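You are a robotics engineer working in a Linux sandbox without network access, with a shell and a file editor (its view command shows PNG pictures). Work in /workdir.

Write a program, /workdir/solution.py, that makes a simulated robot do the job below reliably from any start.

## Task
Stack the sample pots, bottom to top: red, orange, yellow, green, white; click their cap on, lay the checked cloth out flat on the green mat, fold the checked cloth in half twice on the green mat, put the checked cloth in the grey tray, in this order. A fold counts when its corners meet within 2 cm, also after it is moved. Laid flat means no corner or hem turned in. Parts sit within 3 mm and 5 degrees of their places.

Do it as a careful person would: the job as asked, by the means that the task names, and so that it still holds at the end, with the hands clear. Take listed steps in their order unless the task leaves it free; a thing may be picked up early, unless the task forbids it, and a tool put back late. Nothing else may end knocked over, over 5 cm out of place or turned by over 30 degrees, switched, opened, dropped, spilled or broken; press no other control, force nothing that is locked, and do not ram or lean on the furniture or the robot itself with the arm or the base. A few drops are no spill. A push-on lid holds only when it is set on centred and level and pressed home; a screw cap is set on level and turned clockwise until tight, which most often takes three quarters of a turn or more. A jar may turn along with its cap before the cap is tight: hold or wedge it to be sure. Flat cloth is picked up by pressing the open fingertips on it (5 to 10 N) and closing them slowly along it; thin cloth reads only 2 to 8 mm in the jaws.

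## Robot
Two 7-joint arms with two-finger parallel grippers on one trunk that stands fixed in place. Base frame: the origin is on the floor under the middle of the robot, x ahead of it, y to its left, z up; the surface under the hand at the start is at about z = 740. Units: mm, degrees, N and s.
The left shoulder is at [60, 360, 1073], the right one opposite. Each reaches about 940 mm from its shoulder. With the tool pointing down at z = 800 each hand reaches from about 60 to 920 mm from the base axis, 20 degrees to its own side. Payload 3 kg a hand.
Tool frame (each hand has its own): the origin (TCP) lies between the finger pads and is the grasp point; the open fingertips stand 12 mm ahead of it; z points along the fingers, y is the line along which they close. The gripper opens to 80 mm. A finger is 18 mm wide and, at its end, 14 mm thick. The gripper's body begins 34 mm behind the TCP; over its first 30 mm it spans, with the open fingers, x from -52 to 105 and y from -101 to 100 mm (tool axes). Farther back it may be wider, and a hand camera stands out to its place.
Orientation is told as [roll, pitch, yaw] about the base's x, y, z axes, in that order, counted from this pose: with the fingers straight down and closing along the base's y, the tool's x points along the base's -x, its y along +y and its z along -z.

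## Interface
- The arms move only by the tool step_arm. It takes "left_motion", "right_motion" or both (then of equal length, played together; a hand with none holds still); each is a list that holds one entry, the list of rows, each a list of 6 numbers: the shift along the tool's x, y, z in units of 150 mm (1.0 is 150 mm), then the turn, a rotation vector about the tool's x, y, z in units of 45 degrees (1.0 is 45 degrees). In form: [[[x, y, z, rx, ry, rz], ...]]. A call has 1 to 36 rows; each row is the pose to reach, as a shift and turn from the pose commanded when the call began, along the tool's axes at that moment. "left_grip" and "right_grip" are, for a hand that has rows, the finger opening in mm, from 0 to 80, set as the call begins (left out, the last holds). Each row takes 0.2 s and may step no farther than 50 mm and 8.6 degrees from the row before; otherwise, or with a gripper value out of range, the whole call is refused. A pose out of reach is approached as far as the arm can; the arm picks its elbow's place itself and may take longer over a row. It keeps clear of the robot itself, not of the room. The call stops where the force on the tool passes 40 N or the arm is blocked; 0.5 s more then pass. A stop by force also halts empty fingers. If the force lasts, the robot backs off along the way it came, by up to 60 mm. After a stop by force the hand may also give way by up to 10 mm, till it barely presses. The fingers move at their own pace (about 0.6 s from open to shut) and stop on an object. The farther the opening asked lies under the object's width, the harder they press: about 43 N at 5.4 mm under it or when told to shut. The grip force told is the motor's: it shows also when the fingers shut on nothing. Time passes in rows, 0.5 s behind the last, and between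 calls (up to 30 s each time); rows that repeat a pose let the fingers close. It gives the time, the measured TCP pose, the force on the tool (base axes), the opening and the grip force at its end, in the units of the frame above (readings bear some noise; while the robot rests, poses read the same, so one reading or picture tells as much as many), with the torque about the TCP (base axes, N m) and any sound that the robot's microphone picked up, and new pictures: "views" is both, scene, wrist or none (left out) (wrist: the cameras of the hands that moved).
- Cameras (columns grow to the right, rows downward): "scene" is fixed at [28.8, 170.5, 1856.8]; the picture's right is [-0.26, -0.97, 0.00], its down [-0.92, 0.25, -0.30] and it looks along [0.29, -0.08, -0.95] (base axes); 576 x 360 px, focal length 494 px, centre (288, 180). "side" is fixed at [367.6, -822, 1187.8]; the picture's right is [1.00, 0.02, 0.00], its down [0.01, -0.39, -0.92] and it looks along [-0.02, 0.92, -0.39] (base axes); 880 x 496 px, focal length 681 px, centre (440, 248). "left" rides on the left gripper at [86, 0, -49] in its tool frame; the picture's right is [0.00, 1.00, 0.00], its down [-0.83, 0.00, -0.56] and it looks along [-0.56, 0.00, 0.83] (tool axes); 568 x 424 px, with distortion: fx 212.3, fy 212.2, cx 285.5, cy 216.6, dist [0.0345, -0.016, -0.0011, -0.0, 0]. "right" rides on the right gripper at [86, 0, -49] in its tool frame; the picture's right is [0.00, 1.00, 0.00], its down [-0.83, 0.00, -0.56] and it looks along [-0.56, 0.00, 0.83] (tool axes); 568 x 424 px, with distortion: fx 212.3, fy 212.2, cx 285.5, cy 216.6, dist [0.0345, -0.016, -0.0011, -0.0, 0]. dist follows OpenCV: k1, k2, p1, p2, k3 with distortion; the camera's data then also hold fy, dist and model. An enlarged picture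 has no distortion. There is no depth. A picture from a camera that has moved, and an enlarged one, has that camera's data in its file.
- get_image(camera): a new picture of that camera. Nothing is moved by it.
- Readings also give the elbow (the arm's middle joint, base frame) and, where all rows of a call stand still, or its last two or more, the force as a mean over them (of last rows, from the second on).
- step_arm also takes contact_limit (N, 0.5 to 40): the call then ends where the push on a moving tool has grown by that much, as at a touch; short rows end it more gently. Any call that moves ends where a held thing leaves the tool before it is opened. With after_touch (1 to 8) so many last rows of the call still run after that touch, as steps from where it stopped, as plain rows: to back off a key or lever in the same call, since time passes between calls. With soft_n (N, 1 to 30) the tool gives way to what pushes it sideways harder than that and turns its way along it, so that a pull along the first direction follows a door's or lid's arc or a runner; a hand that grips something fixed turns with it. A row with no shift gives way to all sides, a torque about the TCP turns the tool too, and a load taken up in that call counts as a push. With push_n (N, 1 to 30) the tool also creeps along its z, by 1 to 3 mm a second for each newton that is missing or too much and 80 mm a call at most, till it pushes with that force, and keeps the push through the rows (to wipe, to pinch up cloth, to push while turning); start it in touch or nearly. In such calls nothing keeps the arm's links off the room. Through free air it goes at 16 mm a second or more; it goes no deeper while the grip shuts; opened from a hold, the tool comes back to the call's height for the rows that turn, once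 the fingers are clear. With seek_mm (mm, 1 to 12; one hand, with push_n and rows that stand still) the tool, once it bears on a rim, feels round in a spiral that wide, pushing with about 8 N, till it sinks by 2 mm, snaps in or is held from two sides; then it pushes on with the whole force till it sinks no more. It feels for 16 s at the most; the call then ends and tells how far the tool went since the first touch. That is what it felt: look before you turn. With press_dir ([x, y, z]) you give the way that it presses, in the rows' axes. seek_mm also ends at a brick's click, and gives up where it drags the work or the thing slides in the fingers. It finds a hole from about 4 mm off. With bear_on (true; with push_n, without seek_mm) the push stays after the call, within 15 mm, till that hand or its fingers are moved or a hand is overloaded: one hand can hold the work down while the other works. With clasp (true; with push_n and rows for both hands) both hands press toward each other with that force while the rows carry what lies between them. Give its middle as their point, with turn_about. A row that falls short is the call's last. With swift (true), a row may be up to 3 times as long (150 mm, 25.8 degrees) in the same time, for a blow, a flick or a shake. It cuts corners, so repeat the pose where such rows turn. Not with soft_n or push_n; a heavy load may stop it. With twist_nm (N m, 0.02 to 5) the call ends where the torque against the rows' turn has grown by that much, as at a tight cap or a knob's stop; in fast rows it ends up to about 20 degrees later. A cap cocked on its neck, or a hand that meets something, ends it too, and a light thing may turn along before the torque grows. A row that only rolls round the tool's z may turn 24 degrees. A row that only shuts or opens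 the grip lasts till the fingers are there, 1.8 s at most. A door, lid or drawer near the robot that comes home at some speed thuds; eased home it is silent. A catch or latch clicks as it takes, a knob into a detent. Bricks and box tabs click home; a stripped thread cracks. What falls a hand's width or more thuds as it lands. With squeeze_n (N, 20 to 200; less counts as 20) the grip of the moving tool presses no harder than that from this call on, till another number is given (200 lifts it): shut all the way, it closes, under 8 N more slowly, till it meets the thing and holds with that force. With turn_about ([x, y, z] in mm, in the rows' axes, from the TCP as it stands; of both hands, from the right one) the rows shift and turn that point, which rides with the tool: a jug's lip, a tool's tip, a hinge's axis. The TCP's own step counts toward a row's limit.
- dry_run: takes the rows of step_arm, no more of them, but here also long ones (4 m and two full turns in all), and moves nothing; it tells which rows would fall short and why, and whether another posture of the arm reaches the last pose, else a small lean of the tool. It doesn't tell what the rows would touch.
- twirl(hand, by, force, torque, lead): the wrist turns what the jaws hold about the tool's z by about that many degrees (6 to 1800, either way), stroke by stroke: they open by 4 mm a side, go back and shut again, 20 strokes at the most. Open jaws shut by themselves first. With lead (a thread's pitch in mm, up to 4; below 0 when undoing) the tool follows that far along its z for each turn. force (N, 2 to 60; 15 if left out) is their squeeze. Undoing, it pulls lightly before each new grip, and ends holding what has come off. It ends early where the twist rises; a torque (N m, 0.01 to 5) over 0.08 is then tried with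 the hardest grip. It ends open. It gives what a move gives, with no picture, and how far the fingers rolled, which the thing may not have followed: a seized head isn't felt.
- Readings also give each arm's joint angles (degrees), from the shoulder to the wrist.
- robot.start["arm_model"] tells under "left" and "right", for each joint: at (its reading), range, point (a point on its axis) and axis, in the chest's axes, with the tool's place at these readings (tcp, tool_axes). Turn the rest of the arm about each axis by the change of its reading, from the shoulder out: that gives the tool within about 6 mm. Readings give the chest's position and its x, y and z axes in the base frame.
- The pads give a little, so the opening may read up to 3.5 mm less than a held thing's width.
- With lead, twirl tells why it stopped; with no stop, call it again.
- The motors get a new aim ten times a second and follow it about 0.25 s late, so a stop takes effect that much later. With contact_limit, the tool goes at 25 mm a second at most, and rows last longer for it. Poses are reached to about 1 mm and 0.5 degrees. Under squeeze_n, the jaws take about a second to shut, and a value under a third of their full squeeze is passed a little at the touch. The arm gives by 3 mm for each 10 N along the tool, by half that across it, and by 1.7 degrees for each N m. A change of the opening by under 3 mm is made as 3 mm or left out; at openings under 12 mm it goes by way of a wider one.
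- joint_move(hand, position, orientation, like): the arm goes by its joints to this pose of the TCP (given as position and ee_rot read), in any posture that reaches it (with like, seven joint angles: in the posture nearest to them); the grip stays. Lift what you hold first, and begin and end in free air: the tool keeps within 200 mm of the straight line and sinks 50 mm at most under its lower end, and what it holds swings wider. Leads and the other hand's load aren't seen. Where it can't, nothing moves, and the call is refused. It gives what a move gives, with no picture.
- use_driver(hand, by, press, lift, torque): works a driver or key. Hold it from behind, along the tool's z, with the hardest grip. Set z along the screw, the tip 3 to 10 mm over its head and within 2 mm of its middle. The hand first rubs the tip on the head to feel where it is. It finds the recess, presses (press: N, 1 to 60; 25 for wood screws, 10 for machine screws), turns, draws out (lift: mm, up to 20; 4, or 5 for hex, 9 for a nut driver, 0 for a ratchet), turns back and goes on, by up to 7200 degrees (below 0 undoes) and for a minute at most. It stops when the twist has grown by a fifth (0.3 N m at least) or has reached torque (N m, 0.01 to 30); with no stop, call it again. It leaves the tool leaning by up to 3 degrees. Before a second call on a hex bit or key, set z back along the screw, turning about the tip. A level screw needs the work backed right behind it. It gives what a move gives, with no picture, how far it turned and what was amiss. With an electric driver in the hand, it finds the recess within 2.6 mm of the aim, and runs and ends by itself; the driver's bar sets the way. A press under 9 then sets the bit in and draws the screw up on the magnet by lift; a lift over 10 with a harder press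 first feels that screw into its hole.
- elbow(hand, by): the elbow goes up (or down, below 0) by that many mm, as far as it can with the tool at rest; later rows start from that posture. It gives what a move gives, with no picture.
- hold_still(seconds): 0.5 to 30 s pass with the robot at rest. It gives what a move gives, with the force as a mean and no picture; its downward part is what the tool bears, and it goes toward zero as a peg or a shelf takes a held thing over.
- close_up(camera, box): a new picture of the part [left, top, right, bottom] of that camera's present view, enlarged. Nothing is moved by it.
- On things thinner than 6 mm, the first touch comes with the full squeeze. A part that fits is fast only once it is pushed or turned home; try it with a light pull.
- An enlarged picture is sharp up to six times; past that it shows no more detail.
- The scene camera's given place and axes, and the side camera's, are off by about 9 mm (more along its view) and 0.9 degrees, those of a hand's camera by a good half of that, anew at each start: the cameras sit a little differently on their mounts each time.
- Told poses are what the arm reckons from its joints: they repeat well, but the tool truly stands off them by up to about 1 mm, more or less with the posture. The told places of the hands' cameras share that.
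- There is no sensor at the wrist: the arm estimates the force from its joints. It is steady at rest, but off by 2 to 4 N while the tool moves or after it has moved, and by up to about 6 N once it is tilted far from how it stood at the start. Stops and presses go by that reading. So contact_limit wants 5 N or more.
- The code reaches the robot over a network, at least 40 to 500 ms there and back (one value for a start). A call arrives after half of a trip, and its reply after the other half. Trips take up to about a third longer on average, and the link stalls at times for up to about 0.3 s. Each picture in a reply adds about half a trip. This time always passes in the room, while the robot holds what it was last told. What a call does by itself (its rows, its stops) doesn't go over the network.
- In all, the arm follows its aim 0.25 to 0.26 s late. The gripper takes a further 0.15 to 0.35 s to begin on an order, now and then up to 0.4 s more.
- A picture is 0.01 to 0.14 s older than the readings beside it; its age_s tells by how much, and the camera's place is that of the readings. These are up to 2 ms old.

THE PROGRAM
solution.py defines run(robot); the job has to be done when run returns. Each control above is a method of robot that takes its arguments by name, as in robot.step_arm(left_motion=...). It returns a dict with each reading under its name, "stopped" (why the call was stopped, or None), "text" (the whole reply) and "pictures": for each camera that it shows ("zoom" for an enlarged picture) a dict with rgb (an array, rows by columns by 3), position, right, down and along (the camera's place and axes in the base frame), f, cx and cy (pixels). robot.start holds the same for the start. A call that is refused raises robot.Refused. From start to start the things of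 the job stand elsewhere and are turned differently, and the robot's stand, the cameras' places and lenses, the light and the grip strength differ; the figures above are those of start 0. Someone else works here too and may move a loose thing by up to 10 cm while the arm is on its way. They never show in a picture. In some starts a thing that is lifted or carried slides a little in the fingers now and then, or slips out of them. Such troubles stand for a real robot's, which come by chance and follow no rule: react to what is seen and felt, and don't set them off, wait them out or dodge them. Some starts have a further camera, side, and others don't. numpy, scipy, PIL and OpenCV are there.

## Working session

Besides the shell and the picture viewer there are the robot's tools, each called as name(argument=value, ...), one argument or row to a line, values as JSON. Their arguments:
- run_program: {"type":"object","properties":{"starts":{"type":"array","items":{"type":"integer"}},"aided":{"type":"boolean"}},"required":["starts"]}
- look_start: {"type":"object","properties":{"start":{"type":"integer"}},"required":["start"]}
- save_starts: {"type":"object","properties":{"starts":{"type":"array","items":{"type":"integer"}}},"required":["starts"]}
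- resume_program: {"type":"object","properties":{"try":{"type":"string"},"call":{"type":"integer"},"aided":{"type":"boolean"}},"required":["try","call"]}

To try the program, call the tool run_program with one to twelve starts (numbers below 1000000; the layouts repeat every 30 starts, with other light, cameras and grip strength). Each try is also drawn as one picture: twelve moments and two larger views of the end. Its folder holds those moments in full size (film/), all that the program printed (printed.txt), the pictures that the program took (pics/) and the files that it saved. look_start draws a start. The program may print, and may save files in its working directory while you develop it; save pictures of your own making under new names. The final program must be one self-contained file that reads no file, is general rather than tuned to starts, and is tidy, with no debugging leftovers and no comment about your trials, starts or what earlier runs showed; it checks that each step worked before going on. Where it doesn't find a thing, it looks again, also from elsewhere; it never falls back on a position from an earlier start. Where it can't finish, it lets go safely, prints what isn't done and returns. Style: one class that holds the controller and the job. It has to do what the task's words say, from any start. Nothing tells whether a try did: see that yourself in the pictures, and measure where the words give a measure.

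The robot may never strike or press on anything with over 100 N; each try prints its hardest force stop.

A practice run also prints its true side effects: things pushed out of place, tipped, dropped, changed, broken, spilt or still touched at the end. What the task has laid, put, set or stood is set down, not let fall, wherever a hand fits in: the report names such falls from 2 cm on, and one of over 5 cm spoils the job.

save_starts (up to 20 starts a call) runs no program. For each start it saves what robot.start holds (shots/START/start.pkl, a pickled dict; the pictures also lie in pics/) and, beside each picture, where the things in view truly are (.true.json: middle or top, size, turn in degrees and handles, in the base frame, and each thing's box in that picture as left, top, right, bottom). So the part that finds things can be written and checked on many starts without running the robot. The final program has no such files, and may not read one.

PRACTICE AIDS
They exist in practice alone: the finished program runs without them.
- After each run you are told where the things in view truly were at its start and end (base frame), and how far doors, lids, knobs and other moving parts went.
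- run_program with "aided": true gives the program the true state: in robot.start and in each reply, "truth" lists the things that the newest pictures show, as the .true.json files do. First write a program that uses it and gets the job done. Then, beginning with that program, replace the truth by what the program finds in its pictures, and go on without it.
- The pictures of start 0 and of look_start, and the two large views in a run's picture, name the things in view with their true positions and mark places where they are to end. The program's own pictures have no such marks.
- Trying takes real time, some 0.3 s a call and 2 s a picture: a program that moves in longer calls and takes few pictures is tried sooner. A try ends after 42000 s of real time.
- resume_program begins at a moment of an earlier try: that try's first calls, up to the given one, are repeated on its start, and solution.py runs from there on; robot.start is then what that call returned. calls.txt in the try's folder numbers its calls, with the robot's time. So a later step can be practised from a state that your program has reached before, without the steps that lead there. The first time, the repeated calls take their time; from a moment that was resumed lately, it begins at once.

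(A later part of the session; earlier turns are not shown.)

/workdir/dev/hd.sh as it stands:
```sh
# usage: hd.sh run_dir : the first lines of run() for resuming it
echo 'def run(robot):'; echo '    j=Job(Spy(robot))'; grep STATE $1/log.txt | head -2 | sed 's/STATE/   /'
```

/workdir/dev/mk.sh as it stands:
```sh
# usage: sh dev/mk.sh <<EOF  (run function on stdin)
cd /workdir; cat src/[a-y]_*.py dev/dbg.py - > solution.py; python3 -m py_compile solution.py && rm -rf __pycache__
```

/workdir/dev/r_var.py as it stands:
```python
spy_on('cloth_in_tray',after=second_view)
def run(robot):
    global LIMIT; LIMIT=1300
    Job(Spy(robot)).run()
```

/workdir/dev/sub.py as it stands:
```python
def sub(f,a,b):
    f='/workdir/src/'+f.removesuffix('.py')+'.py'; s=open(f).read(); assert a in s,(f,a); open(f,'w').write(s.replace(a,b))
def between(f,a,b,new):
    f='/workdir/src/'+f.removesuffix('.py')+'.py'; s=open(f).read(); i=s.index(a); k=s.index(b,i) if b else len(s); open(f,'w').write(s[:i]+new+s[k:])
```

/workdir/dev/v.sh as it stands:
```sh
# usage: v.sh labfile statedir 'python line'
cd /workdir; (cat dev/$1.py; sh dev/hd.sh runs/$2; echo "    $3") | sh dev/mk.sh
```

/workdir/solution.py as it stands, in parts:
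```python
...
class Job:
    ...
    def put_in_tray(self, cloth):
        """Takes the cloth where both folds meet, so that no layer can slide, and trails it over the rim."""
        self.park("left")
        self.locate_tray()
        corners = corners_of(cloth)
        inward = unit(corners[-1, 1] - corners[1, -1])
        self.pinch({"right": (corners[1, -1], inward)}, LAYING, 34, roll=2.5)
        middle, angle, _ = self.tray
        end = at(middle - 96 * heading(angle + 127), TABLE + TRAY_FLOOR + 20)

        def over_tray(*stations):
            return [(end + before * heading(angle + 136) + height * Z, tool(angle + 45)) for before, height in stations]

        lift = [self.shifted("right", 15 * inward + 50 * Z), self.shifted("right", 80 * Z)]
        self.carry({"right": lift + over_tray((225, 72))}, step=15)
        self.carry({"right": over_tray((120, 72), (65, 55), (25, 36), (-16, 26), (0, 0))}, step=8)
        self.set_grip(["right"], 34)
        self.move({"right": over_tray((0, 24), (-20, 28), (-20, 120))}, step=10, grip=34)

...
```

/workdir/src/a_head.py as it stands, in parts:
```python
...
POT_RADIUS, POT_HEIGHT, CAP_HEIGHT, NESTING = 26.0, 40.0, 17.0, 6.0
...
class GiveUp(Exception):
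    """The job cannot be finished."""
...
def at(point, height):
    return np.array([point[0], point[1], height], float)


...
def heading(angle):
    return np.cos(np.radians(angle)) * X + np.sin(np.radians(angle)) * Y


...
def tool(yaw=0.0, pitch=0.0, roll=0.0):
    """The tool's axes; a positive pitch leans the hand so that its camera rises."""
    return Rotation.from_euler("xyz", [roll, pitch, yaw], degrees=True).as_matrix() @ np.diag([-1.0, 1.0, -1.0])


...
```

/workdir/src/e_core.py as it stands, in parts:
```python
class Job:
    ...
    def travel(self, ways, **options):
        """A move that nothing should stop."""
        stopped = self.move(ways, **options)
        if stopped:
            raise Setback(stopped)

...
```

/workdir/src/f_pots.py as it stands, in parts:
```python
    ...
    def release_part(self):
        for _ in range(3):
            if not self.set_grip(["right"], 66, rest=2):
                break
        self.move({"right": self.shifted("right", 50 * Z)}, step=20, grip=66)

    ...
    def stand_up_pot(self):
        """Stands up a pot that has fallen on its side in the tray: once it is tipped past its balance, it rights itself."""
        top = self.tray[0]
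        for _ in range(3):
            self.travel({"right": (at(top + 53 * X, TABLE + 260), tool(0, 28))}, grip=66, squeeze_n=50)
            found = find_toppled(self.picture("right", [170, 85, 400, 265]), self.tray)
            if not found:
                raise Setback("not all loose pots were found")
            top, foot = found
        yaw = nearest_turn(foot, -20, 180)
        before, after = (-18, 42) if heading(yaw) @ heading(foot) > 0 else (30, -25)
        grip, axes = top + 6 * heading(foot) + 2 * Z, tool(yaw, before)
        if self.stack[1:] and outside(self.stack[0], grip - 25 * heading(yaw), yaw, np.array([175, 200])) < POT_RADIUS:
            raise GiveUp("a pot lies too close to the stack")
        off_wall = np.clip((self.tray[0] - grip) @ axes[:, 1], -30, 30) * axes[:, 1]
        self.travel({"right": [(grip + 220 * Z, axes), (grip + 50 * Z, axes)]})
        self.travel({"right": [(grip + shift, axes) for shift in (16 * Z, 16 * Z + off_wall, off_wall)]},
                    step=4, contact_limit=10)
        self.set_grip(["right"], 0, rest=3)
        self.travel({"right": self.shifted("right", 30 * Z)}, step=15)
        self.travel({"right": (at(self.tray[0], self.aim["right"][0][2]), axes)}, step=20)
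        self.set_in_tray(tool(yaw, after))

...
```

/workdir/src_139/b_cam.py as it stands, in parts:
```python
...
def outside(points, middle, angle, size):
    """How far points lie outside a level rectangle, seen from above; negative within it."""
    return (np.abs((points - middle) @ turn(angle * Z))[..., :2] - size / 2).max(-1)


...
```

resume_program(
  try="145_start243",
  call=37,
  aided=true,
)

```text
start 243: the program ran to its end; ended at 258 s after 117 calls; force stops 0; side effects: none; picture: runs/151_start243/film.png
truly, at the start (base frame, mm): red sample pot middle [405.0, -154.0, 760.0], turned -146.0 degrees; orange sample pot middle [307.0, -307.0, 760.0], turned 158.0 degrees; yellow sample pot middle [388.0, -306.0, 760.0], turned -86.0 degrees; green sample pot middle [391.0, -233.0, 760.0], turned -90.0 degrees; white sample pot middle [314.0, -147.0, 760.0], turned 46.0 degrees; black pot cap middle [312.0, -230.0, 748.0], turned 179.0 degrees; checked cloth middle [459.0, 93.0, 766.0], its own corners [[442.0, 54.0, 741.0], [490.0, -5.0, 743.0], [411.0, 75.0, 766.0], [412.0, 249.0, 741.0]], 16% lying open; green mat top [498.0, 195.0, 740.0], turned -90.0 degrees; grey tray top [573.0, -245.0, 744.0], turned -90.0 degrees; grey tray middle [573.0, -245.0, 755.0], turned -90.0 degrees
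truly, at the end (base frame, mm): red sample pot middle [753.0, -317.0, 760.0], turned 134.0 degrees; orange sample pot middle [754.0, -317.0, 794.0], turned 108.0 degrees; yellow sample pot middle [754.0, -318.0, 828.0], turned -91.0 degrees; green sample pot middle [753.0, -318.0, 862.0], turned -140.0 degrees; white sample pot middle [754.0, -317.0, 896.0], turned 26.0 degrees; black pot cap middle [754.0, -317.0, 919.0], turned 129.0 degrees; checked cloth middle [459.0, 93.0, 766.0], its own corners [[442.0, 54.0, 741.0], [490.0, -5.0, 743.0], [411.0, 75.0, 766.0], [412.0, 249.0, 741.0]], 16% lying open; green mat top [498.0, 195.0, 740.0], turned -90.0 degrees; grey tray top [573.0, -245.0, 744.0], turned -90.0 degrees; grey tray middle [573.0, -245.0, 755.0], turned -90.0 degrees; yellow t-shirt middle [391.0, 645.0, 770.0], its own corners (two of the hem, then the upper outer ends) [[314.0, 666.0, 742.0], [380.0, 616.0, 744.0], [379.0, 559.0, 741.0], [336.0, 734.0, 741.0]], the middle of its top edge [490.0, 620.0, 749.0], 17% lying open
```

```bash
cd /workdir; head -14 runs/151*/log.txt | cut -c1-200; python3 dev/ev.py runs/151*; grep STATE runs/062_start128/log.txt runs/064_start138/log.txt | cut -c1-100;  sh dev/v.sh lab_p 062_start128 'j.set_aside(); go(j,2)'
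```

```text
#1 58.2 survey<locate_parts r[ 479.  -226.7 1039.8] [-0.2 27.8  0. ] F0.8 o79.8 g0 j3=-5 
#3 62.0 take_posture<bring_out r[ 479.2 -226.5 1039.6] [-0.4 27.8  0. ] F1.4 o79.8 g0 j3=88 
#4 65.4 take_part<bring_out r[ 309.  -305.1  797.8] [  0.   17.9 -45.2] F0.7 o63.8 g0 j3=98 
#5 67.3 take_part<bring_out r[ 308.9 -305.3  771.7] [  0.   17.9 -45.2] F-0.3 o63.8 g0 j3=114 
#6 69.2 take_part<bring_out r[ 308.9 -305.5  771.7] [  0.2  18.3 -45.2] F-0.8 o51.7 g21 j3=114 
#7 70.6 take_part<bring_out r[ 309.1 -306.1  823.8] [  0.2  18.3 -45.2] F0.7 o51.7 g21 j3=80 
#8 73.3 set_in_tray<bring_out r[ 574.2 -244.5  823.7] [  0.2  18.3 -45.1] F-1.8 o51.7 g21 j3=123 
#9 79.2 set_in_tray<bring_out r[ 574.4 -244.4  775.3] [  0.2  18.3 -45.2] F-0.3 o51.7 g21 j3=128 stopped in row 27 (right hand): 
#10 80.8 release_part<set_in_tray r[ 574.4 -244.4  775.4] [  0.2  18.3 -45.2] F-0.1 o65.5 g0 j3=128 
#11 81.9 release_part<set_in_tray r[ 574.  -244.4  825.4] [  0.2  18.3 -45.2] F-1.4 o65.5 g0 j3=122 
#12 84.7 survey<locate_parts r[ 477.9 -227.  1039.5] [-0.3 27.8  0.2] F-0.9 o79.6 g0 j3=88 
#13 88.0 take_posture<untwist r[ 478.1 -227.1 1039.7] [-0.2 27.9  0.2] F1.7 o79.6 g0 j3=13 
#15 90.0 survey<locate_parts r[ 658.  -267.3 1040.5] [-0.2 28.   0.2] F-0.3 o79.6 g0 j3=9 
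#17 91.8 sight<add_part r[ 624.2 -244.3  854.5] [ 0.   0.  -0.1] F0.8 o79.6 g0 j3=8 
151_start243 
runs/062_start128/log.txt:STATE j.mat=np.array([495.18, 344.33, 740.0]); j.mount={h:np.array(v) for 
runs/062_start128/log.txt:STATE j.tray=(np.array([573.2, -93.7, 770.0]),0,TRAY)
runs/064_start138/log.txt:STATE j.mat=np.array([495.51, 295.37, 740.0]); j.mount={h:np.array(v) for 
runs/064_start138/log.txt:STATE j.tray=(np.array([573.5, -146.6, 770.0]),0,TRAY)
```

resume_program(
  try="062_start128",
  call=29,
  aided=true,
)

```text
start 128: the program ran to its end; ended at 157 s after 45 calls; force stops 0; side effects: none; picture: runs/152_start128/film.png
truly, at the start (base frame, mm): red sample pot middle [397.0, 17.0, 760.0], turned -23.0 degrees; orange sample pot middle [321.0, -185.0, 760.0], turned -80.0 degrees; yellow sample pot middle [404.0, -174.0, 760.0], turned 61.0 degrees; green sample pot middle [391.0, -78.0, 760.0], turned -114.0 degrees; white sample pot middle [302.0, 39.0, 760.0], turned -103.0 degrees; black pot cap middle [299.0, -56.0, 748.0], turned -153.0 degrees; checked cloth middle [486.0, 278.0, 764.0], its own corners [[459.0, 249.0, 741.0], [525.0, 181.0, 741.0], [432.0, 258.0, 772.0], [423.0, 429.0, 741.0]], 17% lying open; green mat top [498.0, 345.0, 740.0], turned -90.0 degrees; grey tray top [573.0, -95.0, 744.0], turned -90.0 degrees; grey tray middle [573.0, -95.0, 755.0], turned -90.0 degrees; yellow t-shirt middle [392.0, 794.0, 770.0], its own corners (two of the hem, then the upper outer ends) [[314.0, 815.0, 742.0], [381.0, 766.0, 744.0], [379.0, 709.0, 741.0], [337.0, 884.0, 741.0]], the middle of its top edge [490.0, 770.0, 749.0], 17% lying open
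truly, at the end (base frame, mm): red sample pot middle [750.0, -165.0, 760.0], turned -141.0 degrees; orange sample pot middle [321.0, -185.0, 760.0], turned -80.0 degrees; yellow sample pot middle [404.0, -174.0, 760.0], turned 61.0 degrees; green sample pot middle [391.0, -78.0, 760.0], turned -114.0 degrees; white sample pot middle [302.0, 39.0, 760.0], turned -103.0 degrees; black pot cap middle [299.0, -56.0, 748.0], turned -153.0 degrees; checked cloth middle [486.0, 278.0, 764.0], its own corners [[459.0, 249.0, 741.0], [525.0, 181.0, 741.0], [432.0, 258.0, 772.0], [423.0, 429.0, 741.0]], 17% lying open; green mat top [498.0, 345.0, 740.0], turned -90.0 degrees; grey tray top [573.0, -95.0, 744.0], turned -90.0 degrees; grey tray middle [573.0, -95.0, 755.0], turned -90.0 degrees; yellow t-shirt middle [392.0, 794.0, 770.0], its own corners (two of the hem, then the upper outer ends) [[314.0, 815.0, 742.0], [381.0, 766.0, 744.0], [379.0, 709.0, 741.0], [337.0, 884.0, 741.0]], the middle of its top edge [490.0, 770.0, 749.0], 17% lying open
```

```bash
cd /workdir; sed -n '/DO stand/,$p' runs/152*/log.txt | head -24| cut -c1-200;  sh dev/v.sh lab_p 064_start138 'j.stack=[np.array([751,-215.,780+34*k]) for k in range(3)]; j.set_aside(); go(j,2)'
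```

```text
DO stand
#13 83.5 stand_up_pot<add_part r[ 625.1  -94.2 1000.6] [ 0.3 28.2  0.3] F-0.1 o66.0 g0 j3=-16 
toppled (array([ 509.7, -155.2,  770. ]), 88)
#15 87.5 stand_up_pot<add_part r[ 561.8 -156.  1000.3] [ 0.4 28.1  0.3] F-0.4 o66.0 g0 j3=-18 
toppled (array([ 506.7, -154.2,  770. ]), 84)
#17 90.9 stand_up_pot<add_part r[ 559.3 -154.4 1000.6] [ 0.3 28.2  0.3] F1.2 o66.0 g0 j3=-18 
toppled (array([ 507.7, -154.2,  770. ]), 84)
#19 97.8 stand_up_pot<add_part r[ 507.6 -148.1  822.5] [ -0.2  30.1 -96. ] F1.0 o66.0 g0 j3=-15 
#20 103.0 stand_up_pot<add_part r[ 537.5 -151.4  773.2] [ -0.2  30.1 -96.1] F1.0 o66.0 g0 j3=-14 
#21 105.1 stand_up_pot<add_part r[ 537.3 -151.3  772.9] [ -0.3  30.1 -96.1] F1.2 o53.5 g35 j3=-14 
#22 106.5 stand_up_pot<add_part r[ 536.7 -150.8  802.9] [ -0.3  30.  -96. ] F0.1 o53.5 g35 j3=-15 
#23 108.2 stand_up_pot<add_part r[571.7 -93.8 802.2] [ -0.2  30.  -96. ] F0.1 o53.5 g35 j3=-15 
#24 110.6 set_in_tray<stand_up_pot r[572.2 -93.9 825.1] [ -0.1 -25.  -96.1] F0.5 o53.5 g35 j3=-51 
#25 115.7 set_in_tray<stand_up_pot r[572.2 -93.3 790. ] [ -0.3 -25.  -96. ] F0.6 o53.5 g35 j3=-53 stopped in row 20 (right hand): 
#26 117.6 release_part<set_in_tray r[572.3 -93.3 790. ] [ -0.3 -25.  -96. ] F0.4 o66.5 g0 j3=-53 
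#27 119.2 release_part<set_in_tray r[571.9 -93.4 839.6] [ -0.2 -24.9 -96. ] F-0.8 o66.5 g0 j3=-57 
#28 123.8 survey<locate_parts r[ 474.5  -76.4 1039.6] [ 0.2 27.9  0.3] F-0.1 o80.0 g0 j3=-55 
#29 126.7 take_posture<untwist r[ 474.1  -76.6 1039.5] [ 0.2 28.2  0.4] F0.1 o80.0 g0 j3=7 
#31 129.7 survey<locate_parts r[ 655.8 -115.9 1041.8] [ 0.1 27.8  0.1] F1.4 o80.0 g0 j3=3 
#33 132.5 sight<add_part r[618.7 -64.3 855.6] [ 0.  -0.4 -0.3] F1.5 o80.0 g0 j3=1 
sight red [ 1.  -0.1  0. ] 0.2
#35 135.3 take_part<add_part r[568.1 -62.9 801.5] [-0.1  0.2  0.2] F1.5 o64.0 g0 j3=2 
#36 137.6 take_part<add_part r[568.  -63.  776.1] [-0.1  0.2  0.2] F0.5 o64.0 g0 j3=2 
#37 140.2 take_part<add_part r[567.9 -63.1 775.7] [-0.1  0.2  0.2] F0.8 o52.0 g35 j3=2 
```

resume_program(
  try="064_start138",
  call=79,
  aided=true,
)

```text
start 138: the program crashed; ended at 165 s after 18 calls; force stops 0; side effects: none; picture: runs/153_start138/film.png
truly, at the start (base frame, mm): red sample pot middle [409.0, -18.0, 760.0], turned -89.0 degrees; orange sample pot middle [302.0, -277.0, 760.0], turned -150.0 degrees; yellow sample pot middle [396.0, -226.0, 760.0], turned 165.0 degrees; green sample pot middle [368.0, -137.0, 760.0], turned -38.0 degrees; white sample pot middle [307.0, -9.0, 760.0], turned -45.0 degrees; black pot cap middle [274.0, -120.0, 748.0], turned 140.0 degrees; checked cloth middle [413.0, 290.0, 766.0], its own corners [[378.0, 261.0, 741.0], [457.0, 184.0, 741.0], [371.0, 227.0, 756.0], [360.0, 468.0, 741.0]], 18% lying open; green mat top [498.0, 295.0, 740.0], turned -90.0 degrees; grey tray top [573.0, -145.0, 744.0], turned -90.0 degrees; grey tray middle [573.0, -145.0, 755.0], turned -90.0 degrees; yellow t-shirt middle [392.0, 744.0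, 770.0], its own corners (two of the hem, then the upper outer ends) [[314.0, 765.0, 742.0], [380.0, 716.0, 744.0], [379.0, 659.0, 741.0], [337.0, 834.0, 741.0]], the middle of its top edge [490.0, 720.0, 749.0], 17% lying open
truly, at the end (base frame, mm): red sample pot middle [751.0, -215.0, 760.0], turned -139.0 degrees; orange sample pot middle [751.0, -215.0, 794.0], turned 160.0 degrees; yellow sample pot middle [751.0, -216.0, 828.0], turned 116.0 degrees; green sample pot middle [661.0, -198.0, 770.0], turned -87.0 degrees; white sample pot middle [307.0, -9.0, 760.0], turned -45.0 degrees; black pot cap middle [274.0, -120.0, 748.0], turned 140.0 degrees; checked cloth middle [413.0, 290.0, 766.0], its own corners [[378.0, 261.0, 741.0], [457.0, 184.0, 741.0], [371.0, 227.0, 756.0], [360.0, 468.0, 741.0]], 18% lying open; green mat top [498.0, 295.0, 740.0], turned -90.0 degrees; grey tray top [573.0, -145.0, 744.0], turned -90.0 degrees; grey tray middle [573.0, -145.0, 755.0], turned -90.0 degrees; yellow t-shirt middle [392.0, 744.0, 770.0], its own corners (two of the hem, then the upper outer ends) [[314.0, 765.0, 742.0], [380.0, 716.0, 744.0], [379.0, 659.0, 741.0], [337.0, 834.0, 741.0]], the middle of its top edge [490.0, 720.0, 749.0], 17% lying open
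Traceback (most recent call last):
  File "solution.py", line 1575, in run
    j.stack=[np.array([751,-215.,780+34*k]) for k in range(3)]; j.set_aside(); go(j,2)
                                                                               ~~^^^^^
  File "solution.py", line 1565, in go
    try: j.add_part(list(PARTS)[len(j.stack):])
         ~~~~~~~~~~^^^^^^^^^^^^^^^^^^^^^^^^^^^^
  File "solution.py", line 838, in add_part
    return self.stand_up_pot()
           ~~~~~~~~~~~~~~~~~^^
  File "solution.py", line 1512, in w
    r=f(self,*a,**k)
  File "solution.py", line 809, in stand_up_pot
    raise GiveUp("a pot lies too close to the stack")
<run_path>.GiveUp: a pot lies too close to the stack
```

```bash
cd /workdir; sed -n '/DO stand/,$p' runs/153*/log.txt | head -24| cut -c1-200
```

```text
DO stand
#13 157.8 stand_up_pot<add_part r[ 625.9 -146.7 1000. ] [ 0.2 27.9  0. ] F-0.9 o65.7 g0 j3=6 
toppled (array([ 685. , -196.1,  770. ]), 180)
#15 161.5 stand_up_pot<add_part r[ 726.2 -191.2 1000.2] [ 0.2 28.1  0.1] F0.2 o65.7 g0 j3=3 right hand out of reach, : row 4 (row 4: the arm is stretched; short by 13.0 mm and 0.0 degrees)
toppled (array([ 681. , -196.1,  770. ]), 188)
#17 164.3 stand_up_pot<add_part r[ 726.3 -192.1  999.5] [ 0.2 28.   0.1] F1.0 o65.7 g0 j3=3 right hand out of reach, : row 1 (row 1: the arm is stretched; short by 9.0 mm and 0.0 degrees)
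toppled (array([ 681. , -196.1,  770. ]), 188)
GIVEUP a pot lies too close to the stack
```

```bash
cd /workdir; python3 - <<'E'
exec(open('dev/sub.py').read())
between('f_pots','        before, after = (-18, 42)','            raise GiveUp("a pot lies','''        if heading(yaw) @ heading(foot) > 0:
            before, after = -18, 42
        elif (top - self.tray[0])[0] < 30:
            before, after = 30, -25
        else:
            before = after = -18  # beside the stack there is only room to bring it to the tray's middle
        grip, axes = top + 6 * heading(foot) + 2 * Z, tool(yaw, before)
        if self.stack and outside(self.stack[0], grip - 40 * heading(yaw), yaw, np.array([160, 200])) < POT_RADIUS:
''')
sub('f_pots','''        for _ in range(3):
            self.travel({"right": (at(top + 53''','''        for _ in range(2):
            self.travel({"right": (at(top + 53''')
E
sh dev/v.sh lab_p 064_start138 'j.stack=[np.array([751,-215.,780+34*k]) for k in range(3)]; j.set_aside(); go(j,3)'
```

```text
(no output)
```

resume_program(
  try="064_start138",
  call=79,
  aided=true,
)

```text
start 138: the program ran to its end; ended at 265 s after 67 calls; force stops 0; side effects: none; picture: runs/154_start138/film.png
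truly, at the start (base frame, mm): red sample pot middle [409.0, -18.0, 760.0], turned -89.0 degrees; orange sample pot middle [302.0, -277.0, 760.0], turned -150.0 degrees; yellow sample pot middle [396.0, -226.0, 760.0], turned 165.0 degrees; green sample pot middle [368.0, -137.0, 760.0], turned -38.0 degrees; white sample pot middle [307.0, -9.0, 760.0], turned -45.0 degrees; black pot cap middle [274.0, -120.0, 748.0], turned 140.0 degrees; checked cloth middle [413.0, 290.0, 766.0], its own corners [[378.0, 261.0, 741.0], [457.0, 184.0, 741.0], [371.0, 227.0, 756.0], [360.0, 468.0, 741.0]], 18% lying open; green mat top [498.0, 295.0, 740.0], turned -90.0 degrees; grey tray top [573.0, -145.0, 744.0], turned -90.0 degrees; grey tray middle [573.0, -145.0, 755.0], turned -90.0 degrees; yellow t-shirt middle [392.0, 744.0, 770.0], its own corners (two of the hem, then the upper outer ends) [[314.0, 765.0, 742.0], [380.0, 716.0, 744.0], [379.0, 659.0, 741.0], [337.0, 834.0, 741.0]], the middle of its top edge [490.0, 720.0, 749.0], 17% lying open
truly, at the end (base frame, mm): red sample pot middle [751.0, -215.0, 760.0], turned -139.0 degrees; orange sample pot middle [751.0, -215.0, 794.0], turned 160.0 degrees; yellow sample pot middle [751.0, -216.0, 828.0], turned 116.0 degrees; green sample pot middle [543.0, -163.0, 764.0], turned -68.0 degrees; white sample pot middle [307.0, -9.0, 760.0], turned -45.0 degrees; black pot cap middle [274.0, -120.0, 748.0], turned 140.0 degrees; checked cloth middle [413.0, 290.0, 766.0], its own corners [[378.0, 261.0, 741.0], [457.0, 184.0, 741.0], [371.0, 227.0, 756.0], [360.0, 468.0, 741.0]], 18% lying open; green mat top [498.0, 295.0, 740.0], turned -90.0 degrees; grey tray top [574.0, -145.0, 744.0], turned -90.0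 degrees; grey tray middle [574.0, -145.0, 755.0], turned -90.0 degrees; yellow t-shirt middle [392.0, 744.0, 770.0], its own corners (two of the hem, then the upper outer ends) [[314.0, 765.0, 742.0], [380.0, 716.0, 744.0], [379.0, 659.0, 741.0], [337.0, 834.0, 741.0]], the middle of its top edge [490.0, 720.0, 749.0], 17% lying open
```

```bash
cd /workdir; python3 dev/ev.py runs/154*; grep toppled runs/154*/log.txt; python3 dev/ev.py runs/145_start223 ; sh dev/v.sh lab_0 145_start223 'j.folds=2; j.smoothings=1; j.phases={(-1,1):np.ones(2)}; j.inspections=1; j.uncurl=lambda *a:log("would uncurl",a); j.flatten_corners(j.overview()); j.put_in_tray(j.overview()); j.park("left"); c=j.cloth_in_tray(); log(j.lies_stowed(c)); second_view(j,c)'
```

```text
154_start138 #11survey:OOR stand#11 #15stand_up_pot:OOR #18! stopped in row 21 (right hand): the force  #30survey:OOR stand#30 #34stand_up_pot:OOR #53survey:OOR stand#53
toppled (array([ 685. , -196.1,  770. ]), 180)
toppled (array([ 681. , -196.1,  770. ]), 188)
toppled (array([ 677. , -168.1,  770. ]), 208)
toppled (array([ 674. , -172.1,  770. ]), 196)
toppled (array([ 572. , -141.1,  770. ]), 208)
toppled (array([ 571. , -140.1,  770. ]), 208)
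145_start223 |#129 (24) fl #144gather:F40 cast#147 (57) sp482 (53) fl sp380 (88) lay#199 sp369 (100) u u (99) s (99) FOLD1#255 (51) sf5 sf5 FOLD2#292 (26 m14) sf6 s (26 m14) sf7 dr (26 m14) sf7 PUT#358 (26 m19) sf13 #392DONE 717.9
```

resume_program(
  try="145_start223",
  call=358,
  aided=true,
)

```text
start 223: the program ran to its end; ended at 719 s after 40 calls; force stops 0; side effects: none; picture: runs/155_start223/film.png
truly, at the start (base frame, mm): red sample pot middle [400.0, -22.0, 760.0], turned -39.0 degrees; orange sample pot middle [317.0, -235.0, 760.0], turned -104.0 degrees; yellow sample pot middle [407.0, -229.0, 760.0], turned -97.0 degrees; green sample pot middle [372.0, -146.0, 760.0], turned -90.0 degrees; white sample pot middle [297.0, -1.0, 760.0], turned -86.0 degrees; black pot cap middle [286.0, -140.0, 748.0], turned 157.0 degrees; checked cloth middle [414.0, 301.0, 761.0], its own corners [[396.0, 262.0, 741.0], [483.0, 209.0, 741.0], [353.0, 311.0, 741.0], [400.0, 489.0, 743.0]], 24% lying open; green mat top [498.0, 295.0, 740.0], turned -90.0 degrees; grey tray top [573.0, -145.0, 744.0], turned -90.0 degrees; grey tray middle [573.0, -145.0, 755.0], turned -90.0 degrees; yellow t-shirt middle [392.0, 744.0, 770.0], its own corners (two of the hem, then the upper outer ends) [[314.0, 765.0, 742.0], [380.0, 716.0, 744.0], [379.0, 659.0, 741.0], [337.0, 834.0, 741.0]], the middle of its top edge [490.0, 720.0, 749.0], 17% lying open
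truly, at the end (base frame, mm): red sample pot middle [751.0, -216.0, 760.0], turned -89.0 degrees; orange sample pot middle [751.0, -215.0, 794.0], turned -154.0 degrees; yellow sample pot middle [751.0, -215.0, 828.0], turned -148.0 degrees; green sample pot middle [751.0, -214.0, 862.0], turned -140.0 degrees; white sample pot middle [751.0, -214.0, 896.0], turned -135.0 degrees; black pot cap middle [751.0, -214.0, 919.0], turned 107.0 degrees; checked cloth middle [588.0, -147.0, 748.0], its own corners [[510.0, -42.0, 749.0], [513.0, -40.0, 745.0], [520.0, -39.0, 745.0], [516.0, -42.0, 754.0]], 26% lying open; green mat top [498.0, 295.0, 740.0], turned -90.0 degrees; grey tray top [573.0, -145.0, 744.0], turned -90.0 degrees; grey tray middle [573.0, -145.0, 755.0], turned -90.0 degrees; yellow t-shirt middle [392.0, 744.0, 770.0], its own corners (two of the hem, then the upper outer ends) [[314.0, 765.0, 742.0], [380.0, 716.0, 744.0], [379.0, 659.0, 741.0], [337.0, 834.0, 741.0]], the middle of its top edge [490.0, 720.0, 749.0], 17% lying open
```

```bash
cd /workdir; grep -v -E "gather|press" runs/155*/log.txt | cut -c1-200
```

```text
#1 660.3 overview<run l[ 557.7  294.9 1129.8] [ 0.  24.3 -0.3] F-1.2 o76.2 g0 j3=-24 
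cloth 0.266 [210 216 182 181] 0.992 [7, 3, 3] [[313, 229, 745], [317, 231, 741], [325, 236, 741], [319, 230, 749]] 0.26 top755 d[6, 7, 8, 9, 11, 14]
DO insp
#4 662.6 flatten_corners<run l[ 447.6  342.2 1064.8] [-15.3  14.3  -4.1] F0.4 o76.2 g0 j3=-30 r[ 447.6  -87.4 1064.9] [15.5 14.4  4.1] F1.2 o39.5 g0 j3=36 
cloth 0.274 [213 218 184 190] 0.981 [10, 7, 5] [[313, 229, 745], [317, 231, 741], [325, 236, 741], [319, 230, 749]] 0.26 top755 d[6, 7, 8, 9, 11, 14]
cloth 0.271 [217 216 183 180] 0.994 [5, 5, 4] [[313, 229, 745], [317, 231, 741], [325, 236, 741], [319, 230, 749]] 0.26 top755 d[6, 7, 8, 9, 11, 14]
#9 665.2 park<flatten_corners r[ 475.3 -185.2 1050.3] [0.1 0.  0.2] F0.1 o39.5 g0 j3=35 
would uncurl (array([498.3, 229. , 740. ]), array([0.7, 0.7, 0. ]))
would uncurl (array([312.1,  25.8, 740. ]), array([-0.7, -0.7,  0. ]))
#10 666.9 overview<run l[ 556.8  295.2 1130.1] [ 0.2 24.   0. ] F-0.1 o76.2 g0 j3=-26 
cloth 0.266 [210 217 181 181] 0.993 [8, 4, 3] [[313, 229, 745], [317, 231, 741], [325, 236, 741], [319, 230, 749]] 0.26 top755 d[6, 7, 8, 9, 11, 14]
DO put_in_tray
#13 669.8 park<put_in_tray l[ 495.5  544.7 1051.1] [ 0.1  0.2 -0.6] F0.5 o76.2 g0 j3=-41 
#14 672.1 survey<locate_tray r[ 654.8 -146.  1040.2] [ 0.2 27.9 -0.1] F0.7 o79.6 g0 j3=35 
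STATE j.tray=(np.array([573.2, -145.1, 770.0]),0,TRAY)
#16 675.9 hover<straddle r[483.5  30.  849.8] [ 2.2  0.2 39.5] F0.9 o41.6 g0 j3=40 
edge right 6.2
#28 692.8 pinch<put_in_tray r[469.7  48.6 755.2] [ 2.6  0.1 39.7] F7.8 o3.9 g21 j3=31 
#29 696.4 carry<put_in_tray r[469.6 -65.8 835.7] [ 0.2  0.1 44.8] F-1.0 o3.9 g20 j3=40 
#30 704.3 carry<put_in_tray r[ 637.4 -227.3  776.8] [-0.2  0.  45.3] F2.2 o3.9 g20 j3=29 
#31 705.3 carry<put_in_tray r[ 631.7 -221.9  764.4] [-0.2  0.  45.3] F2.9 o3.9 g21 j3=28 
#32 706.6 put_in_tray<run r[ 631.7 -222.   763.5] [-0.2  0.  45.3] F0.9 o33.8 g0 j3=28 
#33 710.5 put_in_tray<run r[ 645.6 -236.   883.7] [-0.3  0.  45.3] F-0.7 o33.8 g0 j3=37 
#34 711.5 park<run l[ 495.8  544.9 1051.3] [ 0.3  0.2 -0.4] F-0.2 o76.2 g0 j3=-41 
#35 714.0 cloth_in_tray<run r[ 547.7  -45.5 1033.6] [-0.3 15.1 -0.3] F0.8 o79.8 g0 j3=45 
cloth 0.364 [265 273 215 194] 0.957 [15, 14, 12] [[510, -42, 749], [513, -40, 745], [520, -39, 745], [516, -42, 754]] 0.26 top765 d[5, 7, 7, 9, 10, 11]
intray 0.114 [211 213 182 173] 0.436 [20, 15, 12] [[510, -42, 749], [513, -40, 745], [520, -39, 745], [516, -42, 754]] 0.26 top765 d[5, 7, 7, 9, 10, 11]
shortfall 25.1
False
#38 717.1 second_view<run r[498.4 -12.6 834.8] [  0.1  -8.  -51.5] F1.4 o79.8 g0 j3=23 
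#40 718.6 second_view<run r[499.1 -12.9 949.4] [  0.1  -8.  -51.4] F-0.8 o79.8 g0 j3=31 
```

```bash
cd /workdir; python3 - <<'E'
exec(open('dev/sub.py').read())
sub('h_fold','middle - 96 * heading(angle + 127)','middle - 93 * heading(angle + 124)')
E
cp -r src src_156; sh dev/mk.sh < dev/r_var.py; python3 -m pyflakes solution.py 2>&1 | head
```

```text
python3.13: No module named pyflakes
```

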